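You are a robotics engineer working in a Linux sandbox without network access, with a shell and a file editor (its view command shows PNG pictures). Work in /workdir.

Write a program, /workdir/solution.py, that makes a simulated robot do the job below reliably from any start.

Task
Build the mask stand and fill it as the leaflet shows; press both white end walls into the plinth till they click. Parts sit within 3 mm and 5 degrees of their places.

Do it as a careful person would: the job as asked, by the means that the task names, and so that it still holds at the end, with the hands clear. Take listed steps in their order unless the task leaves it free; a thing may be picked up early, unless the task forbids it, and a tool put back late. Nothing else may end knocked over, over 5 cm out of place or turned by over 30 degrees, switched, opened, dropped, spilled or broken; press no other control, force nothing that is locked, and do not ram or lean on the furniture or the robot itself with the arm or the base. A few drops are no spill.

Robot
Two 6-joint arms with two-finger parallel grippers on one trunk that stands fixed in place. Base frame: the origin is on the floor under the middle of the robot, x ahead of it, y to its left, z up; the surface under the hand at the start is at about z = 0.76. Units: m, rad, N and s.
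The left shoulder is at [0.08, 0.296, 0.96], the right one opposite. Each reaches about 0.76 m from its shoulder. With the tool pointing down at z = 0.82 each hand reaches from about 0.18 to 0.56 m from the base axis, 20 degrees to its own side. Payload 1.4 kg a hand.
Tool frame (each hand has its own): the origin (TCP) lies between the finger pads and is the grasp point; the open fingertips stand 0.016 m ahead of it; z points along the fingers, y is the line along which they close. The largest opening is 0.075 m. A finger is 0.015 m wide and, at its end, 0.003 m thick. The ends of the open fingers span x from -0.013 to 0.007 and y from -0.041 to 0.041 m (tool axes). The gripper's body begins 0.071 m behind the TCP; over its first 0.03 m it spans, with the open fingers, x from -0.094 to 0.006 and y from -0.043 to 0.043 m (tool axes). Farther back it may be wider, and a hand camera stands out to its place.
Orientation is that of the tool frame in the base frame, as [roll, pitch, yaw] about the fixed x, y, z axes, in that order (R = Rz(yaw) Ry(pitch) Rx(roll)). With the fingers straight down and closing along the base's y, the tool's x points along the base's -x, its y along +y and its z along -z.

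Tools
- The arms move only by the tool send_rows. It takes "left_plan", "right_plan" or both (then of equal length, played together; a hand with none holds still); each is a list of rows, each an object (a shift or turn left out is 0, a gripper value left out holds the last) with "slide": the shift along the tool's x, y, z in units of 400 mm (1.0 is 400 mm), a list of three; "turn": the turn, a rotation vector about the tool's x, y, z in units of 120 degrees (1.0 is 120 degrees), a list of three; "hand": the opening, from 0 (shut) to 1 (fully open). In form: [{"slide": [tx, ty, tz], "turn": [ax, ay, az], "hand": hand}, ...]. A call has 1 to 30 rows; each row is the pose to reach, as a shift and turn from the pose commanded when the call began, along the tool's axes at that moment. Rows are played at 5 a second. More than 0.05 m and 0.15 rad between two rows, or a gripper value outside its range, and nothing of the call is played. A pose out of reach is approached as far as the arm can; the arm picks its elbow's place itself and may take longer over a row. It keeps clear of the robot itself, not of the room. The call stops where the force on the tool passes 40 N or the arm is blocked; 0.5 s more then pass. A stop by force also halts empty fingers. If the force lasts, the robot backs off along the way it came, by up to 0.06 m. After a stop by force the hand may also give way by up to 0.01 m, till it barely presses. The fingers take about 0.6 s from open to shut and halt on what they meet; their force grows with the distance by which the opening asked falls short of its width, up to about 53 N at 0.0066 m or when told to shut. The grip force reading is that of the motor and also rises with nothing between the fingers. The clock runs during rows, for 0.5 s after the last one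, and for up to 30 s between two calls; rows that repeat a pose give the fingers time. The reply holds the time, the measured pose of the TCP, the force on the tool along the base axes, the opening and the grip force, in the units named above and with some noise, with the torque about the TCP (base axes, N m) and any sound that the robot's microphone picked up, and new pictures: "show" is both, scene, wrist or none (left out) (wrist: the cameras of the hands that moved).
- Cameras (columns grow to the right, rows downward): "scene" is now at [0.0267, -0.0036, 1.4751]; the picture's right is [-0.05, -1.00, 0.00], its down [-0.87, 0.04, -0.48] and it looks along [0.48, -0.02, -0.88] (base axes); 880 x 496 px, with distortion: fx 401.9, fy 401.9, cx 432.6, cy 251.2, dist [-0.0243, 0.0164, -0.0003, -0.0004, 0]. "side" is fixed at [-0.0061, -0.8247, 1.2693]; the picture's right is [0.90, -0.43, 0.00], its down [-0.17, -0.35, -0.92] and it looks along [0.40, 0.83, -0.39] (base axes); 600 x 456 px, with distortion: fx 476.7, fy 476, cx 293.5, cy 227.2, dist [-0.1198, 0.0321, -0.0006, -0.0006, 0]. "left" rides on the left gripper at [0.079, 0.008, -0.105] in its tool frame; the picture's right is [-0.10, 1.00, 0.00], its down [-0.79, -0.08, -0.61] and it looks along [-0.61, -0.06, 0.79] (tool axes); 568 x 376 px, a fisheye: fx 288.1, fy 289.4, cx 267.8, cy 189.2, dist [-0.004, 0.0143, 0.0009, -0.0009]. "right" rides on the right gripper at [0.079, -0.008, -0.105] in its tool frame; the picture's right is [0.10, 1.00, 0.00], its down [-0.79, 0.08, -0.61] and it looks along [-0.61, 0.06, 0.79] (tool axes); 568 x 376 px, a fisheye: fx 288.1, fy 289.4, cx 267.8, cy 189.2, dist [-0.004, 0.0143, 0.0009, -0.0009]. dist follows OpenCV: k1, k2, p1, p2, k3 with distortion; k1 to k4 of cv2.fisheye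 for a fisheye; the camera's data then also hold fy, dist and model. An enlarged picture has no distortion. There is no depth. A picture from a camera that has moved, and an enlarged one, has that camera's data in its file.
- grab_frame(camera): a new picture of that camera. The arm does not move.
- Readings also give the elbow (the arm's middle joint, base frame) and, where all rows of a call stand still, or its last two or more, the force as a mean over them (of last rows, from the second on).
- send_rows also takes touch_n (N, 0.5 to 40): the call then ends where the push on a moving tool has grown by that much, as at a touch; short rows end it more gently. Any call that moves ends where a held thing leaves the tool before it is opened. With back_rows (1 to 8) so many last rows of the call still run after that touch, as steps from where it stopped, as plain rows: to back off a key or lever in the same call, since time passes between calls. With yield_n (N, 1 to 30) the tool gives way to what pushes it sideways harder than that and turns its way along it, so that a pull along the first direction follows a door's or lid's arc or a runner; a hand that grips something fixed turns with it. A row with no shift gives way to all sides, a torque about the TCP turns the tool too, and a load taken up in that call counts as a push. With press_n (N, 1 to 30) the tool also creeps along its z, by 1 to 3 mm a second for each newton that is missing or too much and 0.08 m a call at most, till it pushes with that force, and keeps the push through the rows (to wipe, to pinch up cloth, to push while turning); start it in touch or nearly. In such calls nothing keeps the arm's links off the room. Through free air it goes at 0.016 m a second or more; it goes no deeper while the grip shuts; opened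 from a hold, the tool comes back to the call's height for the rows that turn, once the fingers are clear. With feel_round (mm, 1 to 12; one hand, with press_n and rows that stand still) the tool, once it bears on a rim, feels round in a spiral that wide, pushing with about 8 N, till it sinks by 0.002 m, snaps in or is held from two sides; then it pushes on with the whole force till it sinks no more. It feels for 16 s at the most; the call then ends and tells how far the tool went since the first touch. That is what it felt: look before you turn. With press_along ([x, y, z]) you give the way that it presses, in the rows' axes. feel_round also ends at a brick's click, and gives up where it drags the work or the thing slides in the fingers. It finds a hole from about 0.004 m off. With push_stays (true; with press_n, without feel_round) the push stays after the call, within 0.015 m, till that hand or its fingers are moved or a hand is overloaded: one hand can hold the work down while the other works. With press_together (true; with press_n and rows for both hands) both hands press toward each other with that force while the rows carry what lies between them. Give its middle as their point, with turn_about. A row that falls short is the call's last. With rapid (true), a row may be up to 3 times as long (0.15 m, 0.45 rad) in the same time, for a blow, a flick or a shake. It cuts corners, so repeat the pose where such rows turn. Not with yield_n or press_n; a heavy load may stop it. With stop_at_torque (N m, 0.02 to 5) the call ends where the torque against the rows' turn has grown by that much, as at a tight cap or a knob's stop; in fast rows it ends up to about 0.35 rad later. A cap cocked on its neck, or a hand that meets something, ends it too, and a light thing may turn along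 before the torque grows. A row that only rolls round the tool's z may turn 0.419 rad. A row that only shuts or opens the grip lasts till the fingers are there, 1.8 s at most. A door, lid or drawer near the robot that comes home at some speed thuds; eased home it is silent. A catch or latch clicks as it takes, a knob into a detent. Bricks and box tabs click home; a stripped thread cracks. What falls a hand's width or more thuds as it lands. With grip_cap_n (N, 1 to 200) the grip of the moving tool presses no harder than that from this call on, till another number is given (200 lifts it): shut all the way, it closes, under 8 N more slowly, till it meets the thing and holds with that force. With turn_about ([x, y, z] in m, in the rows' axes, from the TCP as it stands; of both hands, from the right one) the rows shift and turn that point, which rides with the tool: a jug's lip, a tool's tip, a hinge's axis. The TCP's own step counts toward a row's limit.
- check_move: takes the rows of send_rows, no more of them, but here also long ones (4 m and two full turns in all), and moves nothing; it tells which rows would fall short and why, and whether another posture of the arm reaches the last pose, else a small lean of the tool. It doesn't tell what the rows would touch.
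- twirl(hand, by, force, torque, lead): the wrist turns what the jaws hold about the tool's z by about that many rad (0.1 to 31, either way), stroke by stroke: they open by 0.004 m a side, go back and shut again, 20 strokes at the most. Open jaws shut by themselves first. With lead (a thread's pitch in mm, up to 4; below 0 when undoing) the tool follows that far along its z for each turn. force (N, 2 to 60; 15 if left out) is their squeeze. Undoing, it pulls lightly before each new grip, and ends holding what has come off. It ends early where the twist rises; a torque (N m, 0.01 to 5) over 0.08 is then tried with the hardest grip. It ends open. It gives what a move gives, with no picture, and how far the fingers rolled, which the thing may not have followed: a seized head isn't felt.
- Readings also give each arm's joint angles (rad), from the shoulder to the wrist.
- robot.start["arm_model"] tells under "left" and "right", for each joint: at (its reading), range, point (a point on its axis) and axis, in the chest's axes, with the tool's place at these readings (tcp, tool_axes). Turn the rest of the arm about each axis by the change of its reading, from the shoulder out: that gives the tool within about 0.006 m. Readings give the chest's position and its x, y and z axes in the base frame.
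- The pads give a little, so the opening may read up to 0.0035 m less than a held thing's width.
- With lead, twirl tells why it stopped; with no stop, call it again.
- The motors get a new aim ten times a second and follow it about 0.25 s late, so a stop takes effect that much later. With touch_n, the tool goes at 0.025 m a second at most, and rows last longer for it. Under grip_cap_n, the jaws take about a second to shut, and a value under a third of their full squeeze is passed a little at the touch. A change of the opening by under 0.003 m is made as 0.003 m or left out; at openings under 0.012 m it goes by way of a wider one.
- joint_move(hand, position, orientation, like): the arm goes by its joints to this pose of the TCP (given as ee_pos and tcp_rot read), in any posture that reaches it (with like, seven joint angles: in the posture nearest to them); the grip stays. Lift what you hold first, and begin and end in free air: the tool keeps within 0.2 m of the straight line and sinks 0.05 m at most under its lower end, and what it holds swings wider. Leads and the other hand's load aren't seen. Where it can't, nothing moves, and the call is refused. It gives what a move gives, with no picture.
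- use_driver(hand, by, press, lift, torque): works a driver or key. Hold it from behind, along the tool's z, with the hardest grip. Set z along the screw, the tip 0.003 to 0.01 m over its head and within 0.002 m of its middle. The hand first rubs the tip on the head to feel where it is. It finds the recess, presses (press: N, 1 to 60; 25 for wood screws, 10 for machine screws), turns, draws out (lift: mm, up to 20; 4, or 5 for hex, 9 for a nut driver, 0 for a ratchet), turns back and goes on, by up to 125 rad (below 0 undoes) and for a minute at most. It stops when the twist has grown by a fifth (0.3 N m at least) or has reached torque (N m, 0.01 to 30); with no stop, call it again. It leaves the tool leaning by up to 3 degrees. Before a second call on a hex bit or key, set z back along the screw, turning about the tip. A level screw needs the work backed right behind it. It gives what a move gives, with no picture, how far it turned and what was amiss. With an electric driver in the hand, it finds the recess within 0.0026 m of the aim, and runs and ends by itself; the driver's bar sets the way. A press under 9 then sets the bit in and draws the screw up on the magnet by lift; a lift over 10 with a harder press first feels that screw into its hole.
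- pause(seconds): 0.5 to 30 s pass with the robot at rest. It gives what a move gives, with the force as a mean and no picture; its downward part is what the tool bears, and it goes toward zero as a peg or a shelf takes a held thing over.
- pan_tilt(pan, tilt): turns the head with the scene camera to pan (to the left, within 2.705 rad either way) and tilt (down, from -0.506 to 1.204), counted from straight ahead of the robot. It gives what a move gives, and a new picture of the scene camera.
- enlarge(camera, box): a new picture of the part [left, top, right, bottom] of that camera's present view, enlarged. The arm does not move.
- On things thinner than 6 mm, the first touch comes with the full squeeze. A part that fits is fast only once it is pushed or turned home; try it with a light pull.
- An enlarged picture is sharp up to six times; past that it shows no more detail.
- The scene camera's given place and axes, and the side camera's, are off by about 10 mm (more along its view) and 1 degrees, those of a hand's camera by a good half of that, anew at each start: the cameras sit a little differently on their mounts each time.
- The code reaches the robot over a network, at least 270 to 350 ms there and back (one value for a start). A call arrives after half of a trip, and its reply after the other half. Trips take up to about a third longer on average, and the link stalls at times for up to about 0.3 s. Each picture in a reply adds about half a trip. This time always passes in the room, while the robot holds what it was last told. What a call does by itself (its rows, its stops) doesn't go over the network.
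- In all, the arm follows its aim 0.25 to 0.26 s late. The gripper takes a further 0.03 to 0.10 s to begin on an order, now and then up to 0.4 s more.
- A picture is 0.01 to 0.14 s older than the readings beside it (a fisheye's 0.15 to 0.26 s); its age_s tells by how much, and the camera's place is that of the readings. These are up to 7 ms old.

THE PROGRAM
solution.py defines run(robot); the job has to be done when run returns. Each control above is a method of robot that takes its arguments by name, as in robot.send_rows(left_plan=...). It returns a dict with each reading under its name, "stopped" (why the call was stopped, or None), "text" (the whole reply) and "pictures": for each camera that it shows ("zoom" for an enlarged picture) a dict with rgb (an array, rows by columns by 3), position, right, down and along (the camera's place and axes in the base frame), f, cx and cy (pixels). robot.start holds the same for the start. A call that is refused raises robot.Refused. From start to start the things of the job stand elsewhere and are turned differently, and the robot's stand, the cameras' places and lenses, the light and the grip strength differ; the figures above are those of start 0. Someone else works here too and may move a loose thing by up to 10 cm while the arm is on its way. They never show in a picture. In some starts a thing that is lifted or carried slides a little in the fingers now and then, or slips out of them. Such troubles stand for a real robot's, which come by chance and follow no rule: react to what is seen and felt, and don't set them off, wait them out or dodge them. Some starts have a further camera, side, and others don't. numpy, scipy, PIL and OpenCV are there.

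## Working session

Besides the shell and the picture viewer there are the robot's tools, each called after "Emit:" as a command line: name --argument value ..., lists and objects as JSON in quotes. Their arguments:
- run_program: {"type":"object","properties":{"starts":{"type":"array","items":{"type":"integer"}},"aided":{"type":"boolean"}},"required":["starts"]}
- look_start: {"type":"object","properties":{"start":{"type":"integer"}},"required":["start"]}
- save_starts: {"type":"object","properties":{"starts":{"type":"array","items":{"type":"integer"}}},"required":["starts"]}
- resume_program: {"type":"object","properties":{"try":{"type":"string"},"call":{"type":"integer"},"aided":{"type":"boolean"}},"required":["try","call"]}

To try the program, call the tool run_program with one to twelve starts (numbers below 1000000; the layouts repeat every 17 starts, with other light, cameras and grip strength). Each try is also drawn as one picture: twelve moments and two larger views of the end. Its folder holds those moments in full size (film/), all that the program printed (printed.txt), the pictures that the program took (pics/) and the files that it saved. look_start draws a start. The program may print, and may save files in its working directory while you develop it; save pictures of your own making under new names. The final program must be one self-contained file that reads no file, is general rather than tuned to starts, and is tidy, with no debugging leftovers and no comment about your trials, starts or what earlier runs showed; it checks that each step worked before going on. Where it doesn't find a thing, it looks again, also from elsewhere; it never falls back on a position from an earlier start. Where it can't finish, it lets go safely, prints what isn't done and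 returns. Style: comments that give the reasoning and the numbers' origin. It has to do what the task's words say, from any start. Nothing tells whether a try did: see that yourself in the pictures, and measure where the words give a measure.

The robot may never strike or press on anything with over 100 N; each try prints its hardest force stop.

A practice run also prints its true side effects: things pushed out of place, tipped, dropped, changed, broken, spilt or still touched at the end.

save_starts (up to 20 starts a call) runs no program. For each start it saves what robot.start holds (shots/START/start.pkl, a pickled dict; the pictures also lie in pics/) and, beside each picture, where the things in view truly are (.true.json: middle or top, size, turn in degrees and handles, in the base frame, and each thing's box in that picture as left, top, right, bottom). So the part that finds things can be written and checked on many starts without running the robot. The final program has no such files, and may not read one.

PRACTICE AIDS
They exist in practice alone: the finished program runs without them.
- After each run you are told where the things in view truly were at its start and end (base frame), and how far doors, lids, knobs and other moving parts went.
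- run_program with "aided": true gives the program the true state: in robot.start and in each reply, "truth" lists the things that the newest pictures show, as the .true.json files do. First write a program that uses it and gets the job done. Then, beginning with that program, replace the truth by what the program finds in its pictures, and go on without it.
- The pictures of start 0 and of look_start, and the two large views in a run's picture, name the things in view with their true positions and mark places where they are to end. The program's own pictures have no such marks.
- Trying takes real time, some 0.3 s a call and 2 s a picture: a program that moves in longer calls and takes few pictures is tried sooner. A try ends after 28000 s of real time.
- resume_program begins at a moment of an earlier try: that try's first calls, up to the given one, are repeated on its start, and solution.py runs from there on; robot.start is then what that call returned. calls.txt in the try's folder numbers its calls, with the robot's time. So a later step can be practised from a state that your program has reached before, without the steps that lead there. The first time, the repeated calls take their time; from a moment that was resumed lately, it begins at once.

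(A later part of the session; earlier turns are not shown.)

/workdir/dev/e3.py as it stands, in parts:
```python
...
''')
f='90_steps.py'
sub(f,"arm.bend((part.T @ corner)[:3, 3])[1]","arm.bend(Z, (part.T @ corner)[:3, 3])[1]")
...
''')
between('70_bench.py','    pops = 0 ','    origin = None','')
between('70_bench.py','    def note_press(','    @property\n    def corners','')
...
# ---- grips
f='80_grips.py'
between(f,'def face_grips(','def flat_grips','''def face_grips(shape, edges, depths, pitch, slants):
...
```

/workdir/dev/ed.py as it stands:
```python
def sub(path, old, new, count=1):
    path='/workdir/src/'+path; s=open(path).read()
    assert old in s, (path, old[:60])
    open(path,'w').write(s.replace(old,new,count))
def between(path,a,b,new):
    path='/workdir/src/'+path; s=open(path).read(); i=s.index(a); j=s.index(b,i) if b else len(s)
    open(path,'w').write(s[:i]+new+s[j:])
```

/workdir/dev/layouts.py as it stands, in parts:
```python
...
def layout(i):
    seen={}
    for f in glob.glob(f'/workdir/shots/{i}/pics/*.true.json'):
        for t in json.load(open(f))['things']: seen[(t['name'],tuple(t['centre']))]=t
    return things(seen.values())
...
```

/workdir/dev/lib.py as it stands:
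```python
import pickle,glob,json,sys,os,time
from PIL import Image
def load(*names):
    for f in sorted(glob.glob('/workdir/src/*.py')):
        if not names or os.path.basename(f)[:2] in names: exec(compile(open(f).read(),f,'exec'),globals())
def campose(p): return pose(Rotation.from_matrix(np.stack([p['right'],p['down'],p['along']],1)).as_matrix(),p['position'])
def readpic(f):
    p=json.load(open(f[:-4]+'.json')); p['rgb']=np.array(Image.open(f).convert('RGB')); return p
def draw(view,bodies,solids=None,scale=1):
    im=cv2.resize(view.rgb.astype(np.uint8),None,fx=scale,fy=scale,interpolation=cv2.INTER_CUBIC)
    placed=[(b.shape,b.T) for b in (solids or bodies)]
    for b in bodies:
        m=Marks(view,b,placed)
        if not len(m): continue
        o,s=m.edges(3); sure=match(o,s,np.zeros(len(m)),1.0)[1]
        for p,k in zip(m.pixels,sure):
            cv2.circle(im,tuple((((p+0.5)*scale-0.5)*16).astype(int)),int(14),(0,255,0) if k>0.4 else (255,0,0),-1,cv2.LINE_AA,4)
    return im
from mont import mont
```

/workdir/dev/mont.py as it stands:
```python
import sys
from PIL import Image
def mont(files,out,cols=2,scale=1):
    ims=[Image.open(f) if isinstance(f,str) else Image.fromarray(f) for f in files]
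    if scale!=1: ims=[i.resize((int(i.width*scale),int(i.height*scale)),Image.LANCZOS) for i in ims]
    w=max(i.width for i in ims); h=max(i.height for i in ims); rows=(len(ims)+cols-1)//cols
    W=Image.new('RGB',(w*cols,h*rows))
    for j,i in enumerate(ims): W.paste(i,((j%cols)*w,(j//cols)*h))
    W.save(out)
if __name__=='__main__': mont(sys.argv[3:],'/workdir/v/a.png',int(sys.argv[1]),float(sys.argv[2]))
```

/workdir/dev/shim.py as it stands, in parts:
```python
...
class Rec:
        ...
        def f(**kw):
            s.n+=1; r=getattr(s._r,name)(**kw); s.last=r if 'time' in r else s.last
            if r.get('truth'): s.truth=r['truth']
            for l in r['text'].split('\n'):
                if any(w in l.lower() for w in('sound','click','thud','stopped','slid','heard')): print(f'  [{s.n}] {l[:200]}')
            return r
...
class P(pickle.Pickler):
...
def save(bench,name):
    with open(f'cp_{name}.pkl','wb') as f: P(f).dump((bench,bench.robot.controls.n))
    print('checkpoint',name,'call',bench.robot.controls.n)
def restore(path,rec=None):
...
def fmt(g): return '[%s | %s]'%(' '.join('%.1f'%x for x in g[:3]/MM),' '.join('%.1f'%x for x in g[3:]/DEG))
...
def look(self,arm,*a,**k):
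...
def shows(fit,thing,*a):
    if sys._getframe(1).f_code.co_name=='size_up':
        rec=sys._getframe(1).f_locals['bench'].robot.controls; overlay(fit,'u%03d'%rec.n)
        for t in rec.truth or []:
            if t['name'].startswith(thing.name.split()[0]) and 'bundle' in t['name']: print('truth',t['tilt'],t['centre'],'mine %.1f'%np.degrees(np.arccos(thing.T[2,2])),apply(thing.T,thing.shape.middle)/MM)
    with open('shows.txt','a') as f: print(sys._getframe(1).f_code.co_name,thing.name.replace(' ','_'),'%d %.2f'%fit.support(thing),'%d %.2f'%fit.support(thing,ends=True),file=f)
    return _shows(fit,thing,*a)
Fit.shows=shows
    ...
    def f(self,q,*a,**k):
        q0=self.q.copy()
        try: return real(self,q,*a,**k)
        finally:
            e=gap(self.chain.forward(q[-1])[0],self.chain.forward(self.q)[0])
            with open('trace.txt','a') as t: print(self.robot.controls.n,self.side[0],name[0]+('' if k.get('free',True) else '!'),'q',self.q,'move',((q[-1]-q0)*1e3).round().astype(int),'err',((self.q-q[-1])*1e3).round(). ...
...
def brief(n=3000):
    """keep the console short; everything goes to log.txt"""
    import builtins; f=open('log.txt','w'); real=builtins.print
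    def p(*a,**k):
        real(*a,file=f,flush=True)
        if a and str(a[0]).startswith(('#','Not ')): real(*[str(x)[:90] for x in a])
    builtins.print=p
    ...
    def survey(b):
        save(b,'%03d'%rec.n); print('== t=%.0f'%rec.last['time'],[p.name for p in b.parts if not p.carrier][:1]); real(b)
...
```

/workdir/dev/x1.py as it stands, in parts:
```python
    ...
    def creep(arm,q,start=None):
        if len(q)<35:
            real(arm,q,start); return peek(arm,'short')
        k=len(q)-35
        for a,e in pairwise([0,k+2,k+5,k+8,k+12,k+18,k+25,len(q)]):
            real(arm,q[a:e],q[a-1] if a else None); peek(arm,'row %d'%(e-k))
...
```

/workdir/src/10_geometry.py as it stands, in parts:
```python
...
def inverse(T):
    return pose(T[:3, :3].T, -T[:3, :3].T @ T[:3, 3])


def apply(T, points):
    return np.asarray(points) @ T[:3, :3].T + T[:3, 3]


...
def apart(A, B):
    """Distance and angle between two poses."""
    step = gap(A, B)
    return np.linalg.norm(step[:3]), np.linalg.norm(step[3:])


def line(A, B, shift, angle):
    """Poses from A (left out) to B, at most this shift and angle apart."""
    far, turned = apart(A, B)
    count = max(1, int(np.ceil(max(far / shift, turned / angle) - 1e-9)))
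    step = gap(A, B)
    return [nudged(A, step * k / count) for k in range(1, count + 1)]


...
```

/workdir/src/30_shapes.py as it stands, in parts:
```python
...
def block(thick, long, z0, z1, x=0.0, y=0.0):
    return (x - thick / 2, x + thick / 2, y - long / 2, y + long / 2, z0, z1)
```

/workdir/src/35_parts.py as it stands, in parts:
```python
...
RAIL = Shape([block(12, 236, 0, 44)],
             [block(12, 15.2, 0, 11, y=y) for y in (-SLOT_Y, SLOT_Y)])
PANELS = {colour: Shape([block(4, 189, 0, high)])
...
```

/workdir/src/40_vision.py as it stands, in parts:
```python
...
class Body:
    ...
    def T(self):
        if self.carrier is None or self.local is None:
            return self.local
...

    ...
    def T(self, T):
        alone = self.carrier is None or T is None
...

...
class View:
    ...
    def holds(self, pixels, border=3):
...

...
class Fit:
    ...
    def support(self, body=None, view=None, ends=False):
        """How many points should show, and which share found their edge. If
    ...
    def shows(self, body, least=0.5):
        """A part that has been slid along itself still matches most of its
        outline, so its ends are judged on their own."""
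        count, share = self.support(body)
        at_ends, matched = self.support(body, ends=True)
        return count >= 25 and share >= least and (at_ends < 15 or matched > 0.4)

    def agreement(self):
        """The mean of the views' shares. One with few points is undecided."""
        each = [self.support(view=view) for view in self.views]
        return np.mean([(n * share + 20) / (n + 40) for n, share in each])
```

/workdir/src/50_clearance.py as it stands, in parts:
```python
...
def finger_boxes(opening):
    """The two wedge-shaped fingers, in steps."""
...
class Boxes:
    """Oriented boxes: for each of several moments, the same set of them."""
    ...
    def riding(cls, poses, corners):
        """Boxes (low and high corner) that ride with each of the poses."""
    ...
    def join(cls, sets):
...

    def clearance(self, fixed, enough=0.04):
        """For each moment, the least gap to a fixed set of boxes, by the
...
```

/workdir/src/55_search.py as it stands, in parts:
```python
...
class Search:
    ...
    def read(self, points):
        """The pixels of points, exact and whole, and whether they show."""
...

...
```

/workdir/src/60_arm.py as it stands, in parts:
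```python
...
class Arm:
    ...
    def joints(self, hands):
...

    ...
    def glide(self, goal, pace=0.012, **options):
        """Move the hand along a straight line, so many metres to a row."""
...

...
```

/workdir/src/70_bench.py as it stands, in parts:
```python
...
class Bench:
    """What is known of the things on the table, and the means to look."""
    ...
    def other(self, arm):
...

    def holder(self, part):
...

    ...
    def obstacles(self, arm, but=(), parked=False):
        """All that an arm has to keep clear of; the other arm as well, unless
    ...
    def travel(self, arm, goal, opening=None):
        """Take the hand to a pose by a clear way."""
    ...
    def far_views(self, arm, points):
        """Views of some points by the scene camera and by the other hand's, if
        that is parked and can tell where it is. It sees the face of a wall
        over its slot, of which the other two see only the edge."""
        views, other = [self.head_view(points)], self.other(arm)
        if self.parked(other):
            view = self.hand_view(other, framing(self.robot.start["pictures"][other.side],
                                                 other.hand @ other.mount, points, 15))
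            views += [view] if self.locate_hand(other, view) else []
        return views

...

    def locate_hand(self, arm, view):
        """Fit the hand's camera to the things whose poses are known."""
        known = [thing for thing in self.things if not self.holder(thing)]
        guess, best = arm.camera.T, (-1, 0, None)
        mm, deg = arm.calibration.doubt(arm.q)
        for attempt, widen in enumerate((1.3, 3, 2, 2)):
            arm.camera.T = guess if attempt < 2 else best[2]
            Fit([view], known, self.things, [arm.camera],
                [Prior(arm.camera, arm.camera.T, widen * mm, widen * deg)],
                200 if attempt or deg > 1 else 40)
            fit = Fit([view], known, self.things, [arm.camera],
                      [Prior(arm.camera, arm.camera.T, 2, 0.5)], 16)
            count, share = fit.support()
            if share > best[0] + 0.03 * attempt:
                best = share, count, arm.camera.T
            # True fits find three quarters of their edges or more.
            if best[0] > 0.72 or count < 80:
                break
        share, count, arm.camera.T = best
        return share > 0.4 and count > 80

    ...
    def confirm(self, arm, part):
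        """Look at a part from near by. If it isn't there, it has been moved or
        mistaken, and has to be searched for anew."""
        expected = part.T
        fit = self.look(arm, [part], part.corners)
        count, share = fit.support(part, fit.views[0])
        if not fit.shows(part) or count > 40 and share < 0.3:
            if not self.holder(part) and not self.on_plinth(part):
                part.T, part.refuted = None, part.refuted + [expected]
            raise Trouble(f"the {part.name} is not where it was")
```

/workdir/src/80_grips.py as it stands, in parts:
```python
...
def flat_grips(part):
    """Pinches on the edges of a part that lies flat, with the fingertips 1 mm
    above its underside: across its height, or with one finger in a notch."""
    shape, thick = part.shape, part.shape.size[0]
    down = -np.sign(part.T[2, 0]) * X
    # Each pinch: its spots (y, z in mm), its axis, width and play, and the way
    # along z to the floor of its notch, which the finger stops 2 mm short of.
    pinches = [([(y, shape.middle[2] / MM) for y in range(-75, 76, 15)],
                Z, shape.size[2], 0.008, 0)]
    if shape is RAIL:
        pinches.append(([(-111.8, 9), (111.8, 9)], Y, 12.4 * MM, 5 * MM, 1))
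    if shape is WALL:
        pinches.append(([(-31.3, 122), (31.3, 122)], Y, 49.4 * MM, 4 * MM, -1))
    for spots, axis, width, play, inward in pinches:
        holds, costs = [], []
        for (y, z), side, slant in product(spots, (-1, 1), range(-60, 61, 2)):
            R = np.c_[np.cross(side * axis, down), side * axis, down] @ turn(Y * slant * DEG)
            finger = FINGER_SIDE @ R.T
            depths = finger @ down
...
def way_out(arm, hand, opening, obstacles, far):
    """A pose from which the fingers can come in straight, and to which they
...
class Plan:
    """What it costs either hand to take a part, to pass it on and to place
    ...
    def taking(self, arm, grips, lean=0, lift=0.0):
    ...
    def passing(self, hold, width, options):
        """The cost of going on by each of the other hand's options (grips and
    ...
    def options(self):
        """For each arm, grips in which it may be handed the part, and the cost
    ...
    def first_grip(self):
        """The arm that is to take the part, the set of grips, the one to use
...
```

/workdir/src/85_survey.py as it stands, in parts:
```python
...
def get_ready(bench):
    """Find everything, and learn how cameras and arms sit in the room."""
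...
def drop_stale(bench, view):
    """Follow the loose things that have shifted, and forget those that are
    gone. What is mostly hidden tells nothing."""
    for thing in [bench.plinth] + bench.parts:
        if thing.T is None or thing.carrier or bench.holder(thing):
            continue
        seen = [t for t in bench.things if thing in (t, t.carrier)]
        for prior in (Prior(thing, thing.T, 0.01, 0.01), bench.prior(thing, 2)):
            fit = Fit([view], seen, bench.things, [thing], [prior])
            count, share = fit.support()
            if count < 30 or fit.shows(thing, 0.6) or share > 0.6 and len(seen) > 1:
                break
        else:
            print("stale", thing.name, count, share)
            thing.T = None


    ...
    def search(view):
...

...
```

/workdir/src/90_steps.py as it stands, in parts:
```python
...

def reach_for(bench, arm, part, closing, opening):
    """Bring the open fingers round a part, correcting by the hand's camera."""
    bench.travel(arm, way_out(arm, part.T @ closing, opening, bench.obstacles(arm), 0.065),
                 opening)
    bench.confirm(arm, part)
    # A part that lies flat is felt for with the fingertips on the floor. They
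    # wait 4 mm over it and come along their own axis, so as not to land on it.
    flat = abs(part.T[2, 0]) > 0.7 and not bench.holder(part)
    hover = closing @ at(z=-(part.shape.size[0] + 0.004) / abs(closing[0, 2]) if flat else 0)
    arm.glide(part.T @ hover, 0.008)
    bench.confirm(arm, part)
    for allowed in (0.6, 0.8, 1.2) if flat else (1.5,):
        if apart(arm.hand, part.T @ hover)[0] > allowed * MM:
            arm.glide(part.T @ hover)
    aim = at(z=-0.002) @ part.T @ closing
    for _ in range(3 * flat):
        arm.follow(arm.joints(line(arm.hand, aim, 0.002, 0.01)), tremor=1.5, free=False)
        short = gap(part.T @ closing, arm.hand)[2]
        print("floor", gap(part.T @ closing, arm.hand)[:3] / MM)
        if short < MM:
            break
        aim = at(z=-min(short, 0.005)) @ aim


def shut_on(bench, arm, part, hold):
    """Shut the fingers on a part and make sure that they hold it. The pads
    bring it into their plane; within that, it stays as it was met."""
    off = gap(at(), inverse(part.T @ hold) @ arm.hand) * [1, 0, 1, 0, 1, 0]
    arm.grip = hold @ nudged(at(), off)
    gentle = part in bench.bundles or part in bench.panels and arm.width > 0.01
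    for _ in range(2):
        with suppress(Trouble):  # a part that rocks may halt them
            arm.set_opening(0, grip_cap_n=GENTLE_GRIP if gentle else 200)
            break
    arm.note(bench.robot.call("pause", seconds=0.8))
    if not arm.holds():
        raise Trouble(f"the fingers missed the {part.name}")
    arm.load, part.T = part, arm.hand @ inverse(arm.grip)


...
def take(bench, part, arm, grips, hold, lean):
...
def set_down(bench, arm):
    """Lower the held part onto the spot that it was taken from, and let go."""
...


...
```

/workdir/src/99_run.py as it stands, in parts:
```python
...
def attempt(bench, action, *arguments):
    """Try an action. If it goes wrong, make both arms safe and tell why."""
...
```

```bash
cd /workdir/dev; cat > t85.py <<'EOF'
from shim import *
for k in (3,8,11,12,16):
    L=layouts.layout(k); T=inverse(L['board']@at(BOARD.high[0]))@L['rail']
    print(k,'tab ends (x beyond far edge, y, z):',(apply(T,np.array([[0,-111.8,0],[0,111.8,0],[0,-111.8,44],[0,111.8,44]])*MM)/MM).round(0).tolist(),'world',L['rail'][:3,3])
EOF
python3 t85.py; cat ../src/50_clearance.py
```

```text
3 tab ends (x beyond far edge, y, z): [[4.0, -202.0, -4.0], [24.0, 20.0, -4.0], [48.0, -206.0, -4.0], [68.0, 16.0, -4.0]] world [ 0.58 -0.06  0.77]
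8 tab ends (x beyond far edge, y, z): [[5.0, -308.0, -4.0], [17.0, -85.0, -4.0], [49.0, -311.0, -4.0], [61.0, -88.0, -4.0]] world [ 0.63 -0.27  0.77]
11 tab ends (x beyond far edge, y, z): [[38.0, -227.0, 6.0], [-24.0, -13.0, 6.0], [80.0, -215.0, -1.0], [18.0, -1.0, -1.0]] world [ 0.68 -0.19  0.78]
12 tab ends (x beyond far edge, y, z): [[5.0, -310.0, -4.0], [25.0, -88.0, -4.0], [49.0, -314.0, -4.0], [69.0, -92.0, -4.0]] world [ 0.59 -0.22  0.77]
16 tab ends (x beyond far edge, y, z): [[5.0, -340.0, -4.0], [36.0, -118.0, -4.0], [48.0, -346.0, -4.0], [79.0, -124.0, -4.0]] world [ 0.54 -0.15  0.77]


# -------------------------------------------------------------- clearance

def corners_of(boxes):
    return np.array(boxes, float).reshape(-1, 3, 2).transpose(0, 2, 1) * MM


# The hand in its tool frame (mm), taken from pictures of it: the carriage and
# the motor, and the camera with its strut.
HAND_BODY = corners_of([(-94, 6, -45, 45, -92, -71), (-76, -12, -32, 32, -195, -92)])
HAND_CAMERA = corners_of([(-12, 75, -11, 11, -129, -116), (68, 104, -22, 22, -132, -97)])
# The table; and the robot's mast, trunk, crossbeam and arm bases, as far as
# its own guard keeps the hands away from them.
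FIXTURES = corners_of([(TABLE_EDGE / MM, 1500, -1500, 1500, 700, TABLE_Z / MM),
                       (-60, 90, -70, 70, 0, 1600), (-60, 120, -130, 130, 0, 1000),
                       (-60, 100, -300, 300, 0, 900),
                       (0, 125, 265, 335, 0, 1000), (0, 125, -335, -265, 0, 1000)])


def finger_boxes(opening):
    """The two wedge-shaped fingers, in steps."""
    half = opening / 2 / MM
    steps = ((8, 16, -9, 3.5), (0, 8, -14, 5), (-12, 0, -20, 7), (-26, -12, -28, 13),
             (-41, -26, -42, 20), (-56, -41, -65, 25), (-71, -56, -90, 28))
    return corners_of([(x0, 7, *sorted((s * half, s * (half + thick))), z0, z1)
                       for s in (-1, 1) for z0, z1, x0, thick in steps])


def hand_boxes(opening):
    return np.vstack([finger_boxes(opening), HAND_BODY, HAND_CAMERA])


class Boxes:
    """Oriented boxes: for each of several moments, the same set of them."""

    def __init__(self, middles, axes, halves):
        self.middles, self.axes = middles, axes
        self.halves = np.broadcast_to(halves, middles.shape)

    @classmethod
    def riding(cls, poses, corners):
        """Boxes (low and high corner) that ride with each of the poses."""
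        T = np.asarray(poses).reshape(-1, 4, 4)
        corners = np.asarray(corners).reshape(-1, 2, 3)
        middles = corners.mean(1) @ T[:, :3, :3].transpose(0, 2, 1)
        axes = np.repeat(T[:, None, :3, :3], len(corners), 1)
        return cls(middles + T[:, None, :3, 3], axes,
                   (corners[:, 1] - corners[:, 0]) / 2)

    @classmethod
    def join(cls, sets):
        return cls(*(np.concatenate([getattr(s, name) for s in sets], 1)
                     for name in ("middles", "axes", "halves")))

    def clearance(self, fixed, enough=0.04):
        """For each moment, the least gap to a fixed set of boxes, by the
        separating-axis test. Gaps over `enough` aren't told apart."""
        least = np.full(len(self.middles), enough)
        between = fixed.middles[0] - self.middles[:, :, None]
        local = np.einsum("nabi,bij->nabj", between, fixed.axes[0])
        rough = (np.linalg.norm(np.maximum(abs(local) - fixed.halves[0], 0), axis=3)
                 - np.linalg.norm(self.halves, axis=2)[..., None])
        n, a, b = np.nonzero(rough < enough)
        A = self.axes[n, a].transpose(0, 2, 1)
        B = fixed.axes[0, b].transpose(0, 2, 1)
        crossed = np.cross(A[:, :, None], B[:, None]).reshape(-1, 9, 3)
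        ways = unit(np.concatenate([A, B, crossed], 1))
        gaps = abs(ways @ between[n, a, b, :, None])
        for axes, halves in ((A, self.halves[n, a]), (B, fixed.halves[0, b])):
            gaps -= abs(ways @ axes.transpose(0, 2, 1)) @ halves[..., None]
        gaps[np.linalg.norm(ways, axis=2) < 0.5] = -1
        np.minimum.at(least, n, gaps.max((1, 2), initial=-1))
        return least

    def crossed(self, points, eye):
        """As crossed_boxes, for the boxes of the first moment."""
        local = np.einsum("bpi,bij->bpj", np.vstack([eye, points])
                          - self.middles[0, :, None], self.axes[0])
        ends = np.stack([-self.halves[0], self.halves[0]], 1)
        return crossed_boxes(ends, local[:, 1:], local[:, :1])
```

```bash
cd /workdir; python3 dev/mont.py 1 0.7 runs/064_start1916/o027.jpg runs/064_start1916/o037.jpg runs/064_start1907/o027.jpg
```

```text
(no output)
```

View /workdir/v/a.png

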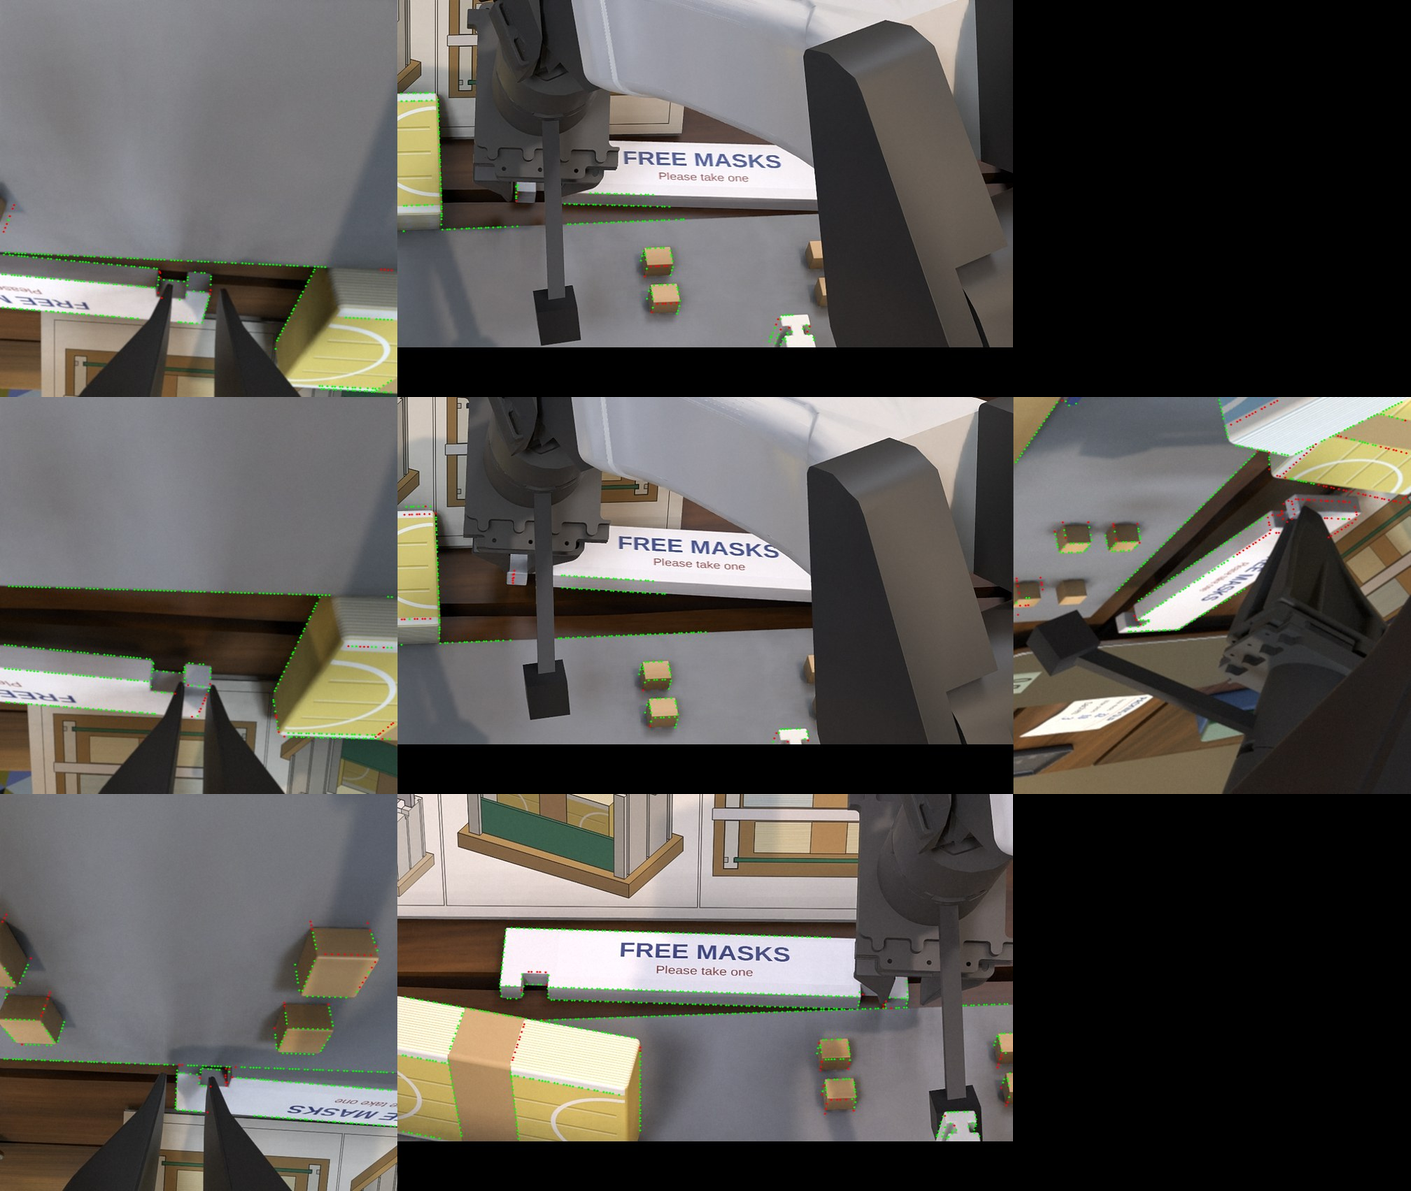

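```bash
cd /workdir; python3 - <<'EOF'
from PIL import Image
a=Image.open('runs/064_start1907/o027.jpg'); b=Image.open('runs/064_start1920/o089.jpg'); c=Image.open('runs/064_start1916/o027.jpg'); d=Image.open('runs/064_start1916/o037.jpg')
print(a.size)
cr=[a.crop((700,230,820,320)),a.crop((230,370,350,460)),b.crop((640,160,760,250)),b.crop((300,200,420,290)),c.crop((200,370,320,460)),d.crop((200,350,320,440))]
im=Image.new('RGB',(3*480,2*360))
for k,x in enumerate(cr): im.paste(x.resize((480,360),Image.LANCZOS),(k%3*480,k//3*360))
im.save('v/a.png')
EOF
```

```text
(1448, 568)
```

View /workdir/v/a.png

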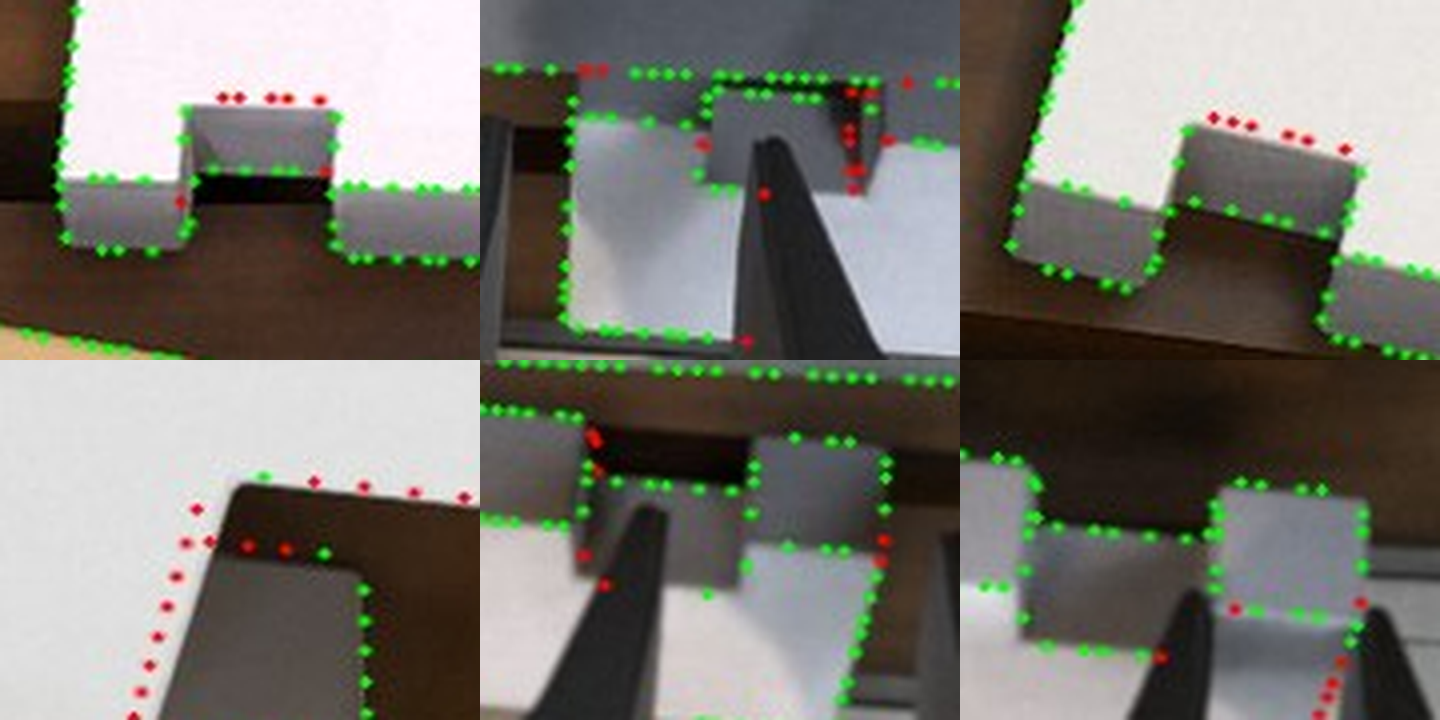

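```bash
cd /workdir/dev; cat > t86.py <<'EOF'
import sys,glob,re; from shim import *
for d in sorted(glob.glob('/workdir/runs/05[5-9]_*')+glob.glob('/workdir/runs/060_*')):
    s=int(d.split('start')[-1].split('_')[0])
    if s%17 not in (3,8,11,12,16): continue
    try: t=open(d+'/log.txt').read()
    except: continue
    m=re.search(r"checkpoint (\d+) call \d+\n== t=\d+ \['header rail'\]",t)
    if not m: continue
    try: b=restore(d+'/cp_%s.pkl'%m.group(1))
    except Exception as e: print(d,e); continue
    r=b.rail
    if r.T is None: continue
    P=Plan(b,r); edge=inverse(b.board.T@at(BOARD.high[0])); print(d[14:],s%17)
    for g in flat_grips(r):
        for arm in b.arms:
            c=P.taking(arm,g,0,.006)+g.costs*.5
            for sel in ((g.holds[:,1,3]>0,g.holds[:,1,3]<0) if g.width<.02 else (np.ones(len(c),bool),)):
                cc=np.where(sel,c,np.inf); k=cc.argmin()
                if cc[k]<np.inf:
                    H=r.T@g.holds[k]; p=P.passing(g.holds[k],g.width,P.options[b.other(arm)]).min()
                    print('   w%.0f'%(g.width/MM),arm.side,'cost %.1f +%.1f'%(cc[k],p),'gap %.0f'%(apply(edge@r.T,[0,g.holds[k][1,3],0])[0]/MM),H[:3,3],H[:3,2])
EOF
time python3 t86.py
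```

```text
055_start173 3
   w44 right cost 2.4 +3.9 gap 15 [ 0.62 -0.08  0.78] [ 0.09  0.76 -0.64]
   w12 left cost 2.0 +3.1 gap 25 [0.6  0.04 0.78] [ 0.53 -0.05 -0.85]
   w12 right cost 2.9 +3.0 gap 6 [ 0.58 -0.18  0.78] [ 0.71 -0.07 -0.7 ]
055_start178 8
   w12 right cost 4.4 +3.4 gap 20 [ 0.64 -0.16  0.78] [ 0.57 -0.04 -0.82]
   w12 right cost 3.6 +3.4 gap 4 [ 0.62 -0.38  0.78] [ 0.71 -0.05 -0.71]
055_start181 11
   w12 right cost 2.3 +4.1 gap 37 [ 0.7  -0.32  0.78] [ 0.7   0.2  -0.68]
055_start182 12
   w12 right cost 1.9 +3.1 gap 26 [ 0.61 -0.12  0.78] [ 0.5  -0.06 -0.86]
   w12 right cost 2.5 +3.1 gap 6 [ 0.58 -0.34  0.78] [ 0.7  -0.08 -0.71]
055_start186 16
   w44 right cost 0.8 +3.7 gap 20 [ 0.56 -0.14  0.78] [ 0.03  0.16 -0.99]
   w12 right cost 2.4 +2.9 gap 2 [ 0.52 -0.24  0.78] [ 0.69 -0.11 -0.71]
060_start203 16
   w44 right cost 0.8 +3.7 gap 20 [ 0.57 -0.14  0.78] [ 0.04  0.16 -0.99]
   w12 left cost 2.0 +3.1 gap 37 [ 0.56 -0.02  0.78] [ 0.59 -0.1  -0.8 ]
   w12 right cost 2.0 +2.9 gap 37 [ 0.56 -0.02  0.78] [ 0.56 -0.1  -0.82]
   w12 right cost 2.4 +2.9 gap 3 [ 0.52 -0.24  0.78] [ 0.67 -0.11 -0.74]
060_start207 3
   w44 right cost 3.6 +3.6 gap 13 [ 0.62 -0.09  0.78] [ 0.08  0.78 -0.62]
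   w12 left cost 1.9 +3.1 gap 24 [0.6  0.04 0.78] [ 0.54 -0.05 -0.84]
   w12 right cost 2.6 +3.0 gap 6 [ 0.58 -0.18  0.78] [ 0.7  -0.06 -0.71]
060_start212 8
   w12 right cost 2.8 +3.4 gap 4 [ 0.61 -0.38  0.78] [ 0.73 -0.07 -0.68]
060_start215 11
   w12 right cost 2.2 +4.0 gap 37 [ 0.71 -0.3   0.78] [ 0.69  0.18 -0.7 ]
060_start216 12
   w44 right cost 3.6 +5.4 gap 20 [ 0.61 -0.18  0.78] [ 0.07  0.78 -0.62]
   w12 right cost 1.9 +3.0 gap 27 [ 0.59 -0.11  0.78] [ 0.5  -0.06 -0.86]
   w12 right cost 2.5 +3.0 gap 5 [ 0.57 -0.33  0.78] [ 0.7  -0.07 -0.71]
real	1m12.059s
user	1m5.341s
sys	0m6.808s
```

```bash
cd /workdir/dev; cat > e90.py <<'EOF'
from ed import *
sub('40_vision.py','''        """A part that has been slid along itself still matches most of its
        outline, so its ends are judged on their own."""
        count, share = self.support(body)
        at_ends, matched = self.support(body, ends=True)
        return count >= 25 and share >= least and (at_ends < 15 or matched > 0.4)
''','''        count, share = self.support(body)
        return count >= 25 and share >= least

    def pins(self, body, least=0.5):
        """A part that has been slid along itself still shows with most of its
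        outline, so here its ends are judged as well."""
        count, share = self.support(body, ends=True)
        return self.shows(body, least) and (count < 15 or share > 0.4)
''')
sub('70_bench.py','if not fit.shows(part) or count > 40','if not fit.pins(part) or count > 40')
sub('85_survey.py','fit.shows(thing, 0.6)','fit.pins(thing, 0.6)')
sub('70_bench.py','views += [view] if self.locate_hand(other, view) else []','views += [view] if self.locate_hand(other, view, 0.62) else []')
sub('70_bench.py','def locate_hand(self, arm, view):','def locate_hand(self, arm, view, least=0.4):')
sub('70_bench.py','return share > 0.4 and count > 80','return share > least and count > 80')
sub('35_parts.py','block(12, 15.2, 0, 11, y=y)','block(12, 15.2, 0, 10, y=y)')
sub('80_grips.py','[(-111.8, 9), (111.8, 9)]','[(-111.8, 8), (111.8, 8)]')
between('90_steps.py','def reach_for(','def shut_on(','''def home_in(bench, arm, part, hand, allowances):
    """Go to a pose in a part's frame, and put that right by a look. Each
    settling lands a little differently, so a few may be tried."""
    arm.glide(part.T @ hand, 0.008)
    bench.confirm(arm, part)
    for allowed in allowances:
        if apart(arm.hand, part.T @ hand)[0] > allowed * MM:
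            arm.glide(part.T @ hand)


def feel_for(bench, arm, part, closing):
    """Take the fingertips down to the floor round a part that lies flat. One
    that is to go into a notch comes down short of it where there is room, so
    as not to land on the part, and then slides in till it nudges the part."""
    inward = np.sign(part.shape.middle[2] - closing[2, 3]) * (abs(closing[1, 1]) > 0.7)
    for short in (5, 2.5, 0):
        landing = at(z=-short * MM * inward) @ closing
        if Boxes.riding(at(z=0.004) @ part.T @ landing, finger_boxes(arm.opening)).clearance(
                bench.obstacles(arm, [part]))[0] > 3 * MM:
            break
    over = at(np.copysign(part.shape.size[0] + 0.004, part.T[2, 0]))
    home_in(bench, arm, part, over @ landing, (0.6, 0.8, 1.2))
    depth = 2 * MM
    arm.glide(at(z=-depth) @ part.T @ landing, 0.002, tremor=1.5, free=False)
    print("floor", short, gap(part.T @ closing, arm.hand)[:3] / MM)
    # From here on a tremor would kick the part away.
    for _ in range(3):
        depth += np.clip(gap(part.T @ closing, arm.hand)[2], 0, 4 * MM)
        aim = at(z=-depth) @ part.T @ at(z=3 * MM * inward) @ closing
        arm.creep(arm.joints(line(arm.hand, aim, 0.001, 0.01)))
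        print("floor", gap(part.T @ closing, arm.hand)[:3] / MM)
        if gap(part.T @ closing, arm.hand)[2] < 2 * MM:
            break


def reach_for(bench, arm, part, closing, opening):
    """Bring the open fingers round a part."""
    bench.travel(arm, way_out(arm, part.T @ closing, opening, bench.obstacles(arm), 0.065),
                 opening)
    bench.confirm(arm, part)
    if abs(part.T[2, 0]) > 0.7 and not bench.holder(part):
        feel_for(bench, arm, part, closing)
    else:
        home_in(bench, arm, part, closing, [1.5])


''')
EOF
python3 e90.py; grep -n "def between" -A8 ed.py; grep -n "def reach_for" -B3 -A16 ../src/90_steps.py | tail -8
python3 - <<'EOF'
import re
s=open('shim.py').read()
s=s.replace("""    with open('shows.txt','a') as f: print(sys._getframe(1).f_code.co_name,thing.name.replace(' ','_'),'%d %.2f'%fit.support(thing),'%d %.2f'%fit.support(thing,ends=True),file=f)
""","""    who=sys._getframe(1).f_code.co_name; who=sys._getframe(2).f_code.co_name if who=='pins' else who
    with open('shows.txt','a') as f: f.write(' '.join([who,thing.name.replace(' ','_'),'%d %.2f'%fit.support(thing),'%d %.2f'%fit.support(thing,ends=True)])+'\\n')
""")
open('shim.py','w').write(s)
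EOF
cat > x4.py <<'EOF'
import sys; sys.path.insert(0,'/workdir/dev')
import shim; from shim import *
def run(robot):
    brief(); rec=Rec(robot); b=Bench(rec); get_ready(b)
    r=b.rail
    def once(b,k):
        survey(b); save(b,'%03d'%rec.n)
        arm,grips,hold,lean=Plan(b,r,k).first_grip()
        print('hold',arm.side,hold[:3,3]/MM,(r.T@hold)[:3,2],(r.T@hold)[:3,3])
        take(b,r,arm,grips,hold,lean); print('held',fmt(gap(hold,arm.grip))); set_down(b,arm)
    for k in range(2):
        t=attempt(b,once,k); print('#',k,t)
        if b.holder(r): break
EOF
cp x4.py ../solution.py; timeout 400 python3 smoke.py 2>&1 | tail -8
```

```text
5:def between(path,a,b,new):
6-    path='/workdir/src/'+path; s=open(path).read(); i=s.index(a); j=s.index(b,i) if b else len(s)
7-    open(path,'w').write(s[:i]+new+s[j:])
53-
54-
55-def shut_on(bench, arm, part, hold):
56-    """Shut the fingers on a part and make sure that they hold it. The pads
57-    bring it into their plane; within that, it stays as it was met."""
58-    off = gap(at(), inverse(part.T @ hold) @ arm.hand) * [1, 0, 1, 0, 1, 0]
59-    arm.grip = hold @ nudged(at(), off)
60-    gentle = part in bench.bundles or part in bench.panels and arm.width > 0.01
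  [184] look r d[-0.4 1.3 -2.2 | -0.3 -0.2 -0.3] all:1790/0.16 plinth:124/0.22 bluebun:177/0.23 ends plinth:58/0.21 bluebun:128/0.32 views 104/0.39 53/0.00 20/0.00  grip[-0.1 -8.2 10.7 | 0.2 0.3 -0.0] sd[0.7 1.1 0.7 | 0.4 0.2 0.4] 1.3s
stage 0 0.0 [-0.17 -0.02 -0.85 -0.16 -0.02 -0.9 ]
seat blue bundle 106 0.00 [-1.13 -0.   -0.01 -0.01 -0.02  0.37]
seat blue bundle 105 0.00 [-1.2  -0.01 -0.01 -0.01 -0.02  0.44]
seat blue bundle 108 0.00 [ 0.   0.3  0.  -0.   0.  -0. ]
seat blue bundle 285 0.07 [ 2.57  1.3  -0.09  0.08 -0.02  0.09]
trouble the blue bundle does not sit in its place
the blue bundle does not sit in its place
```

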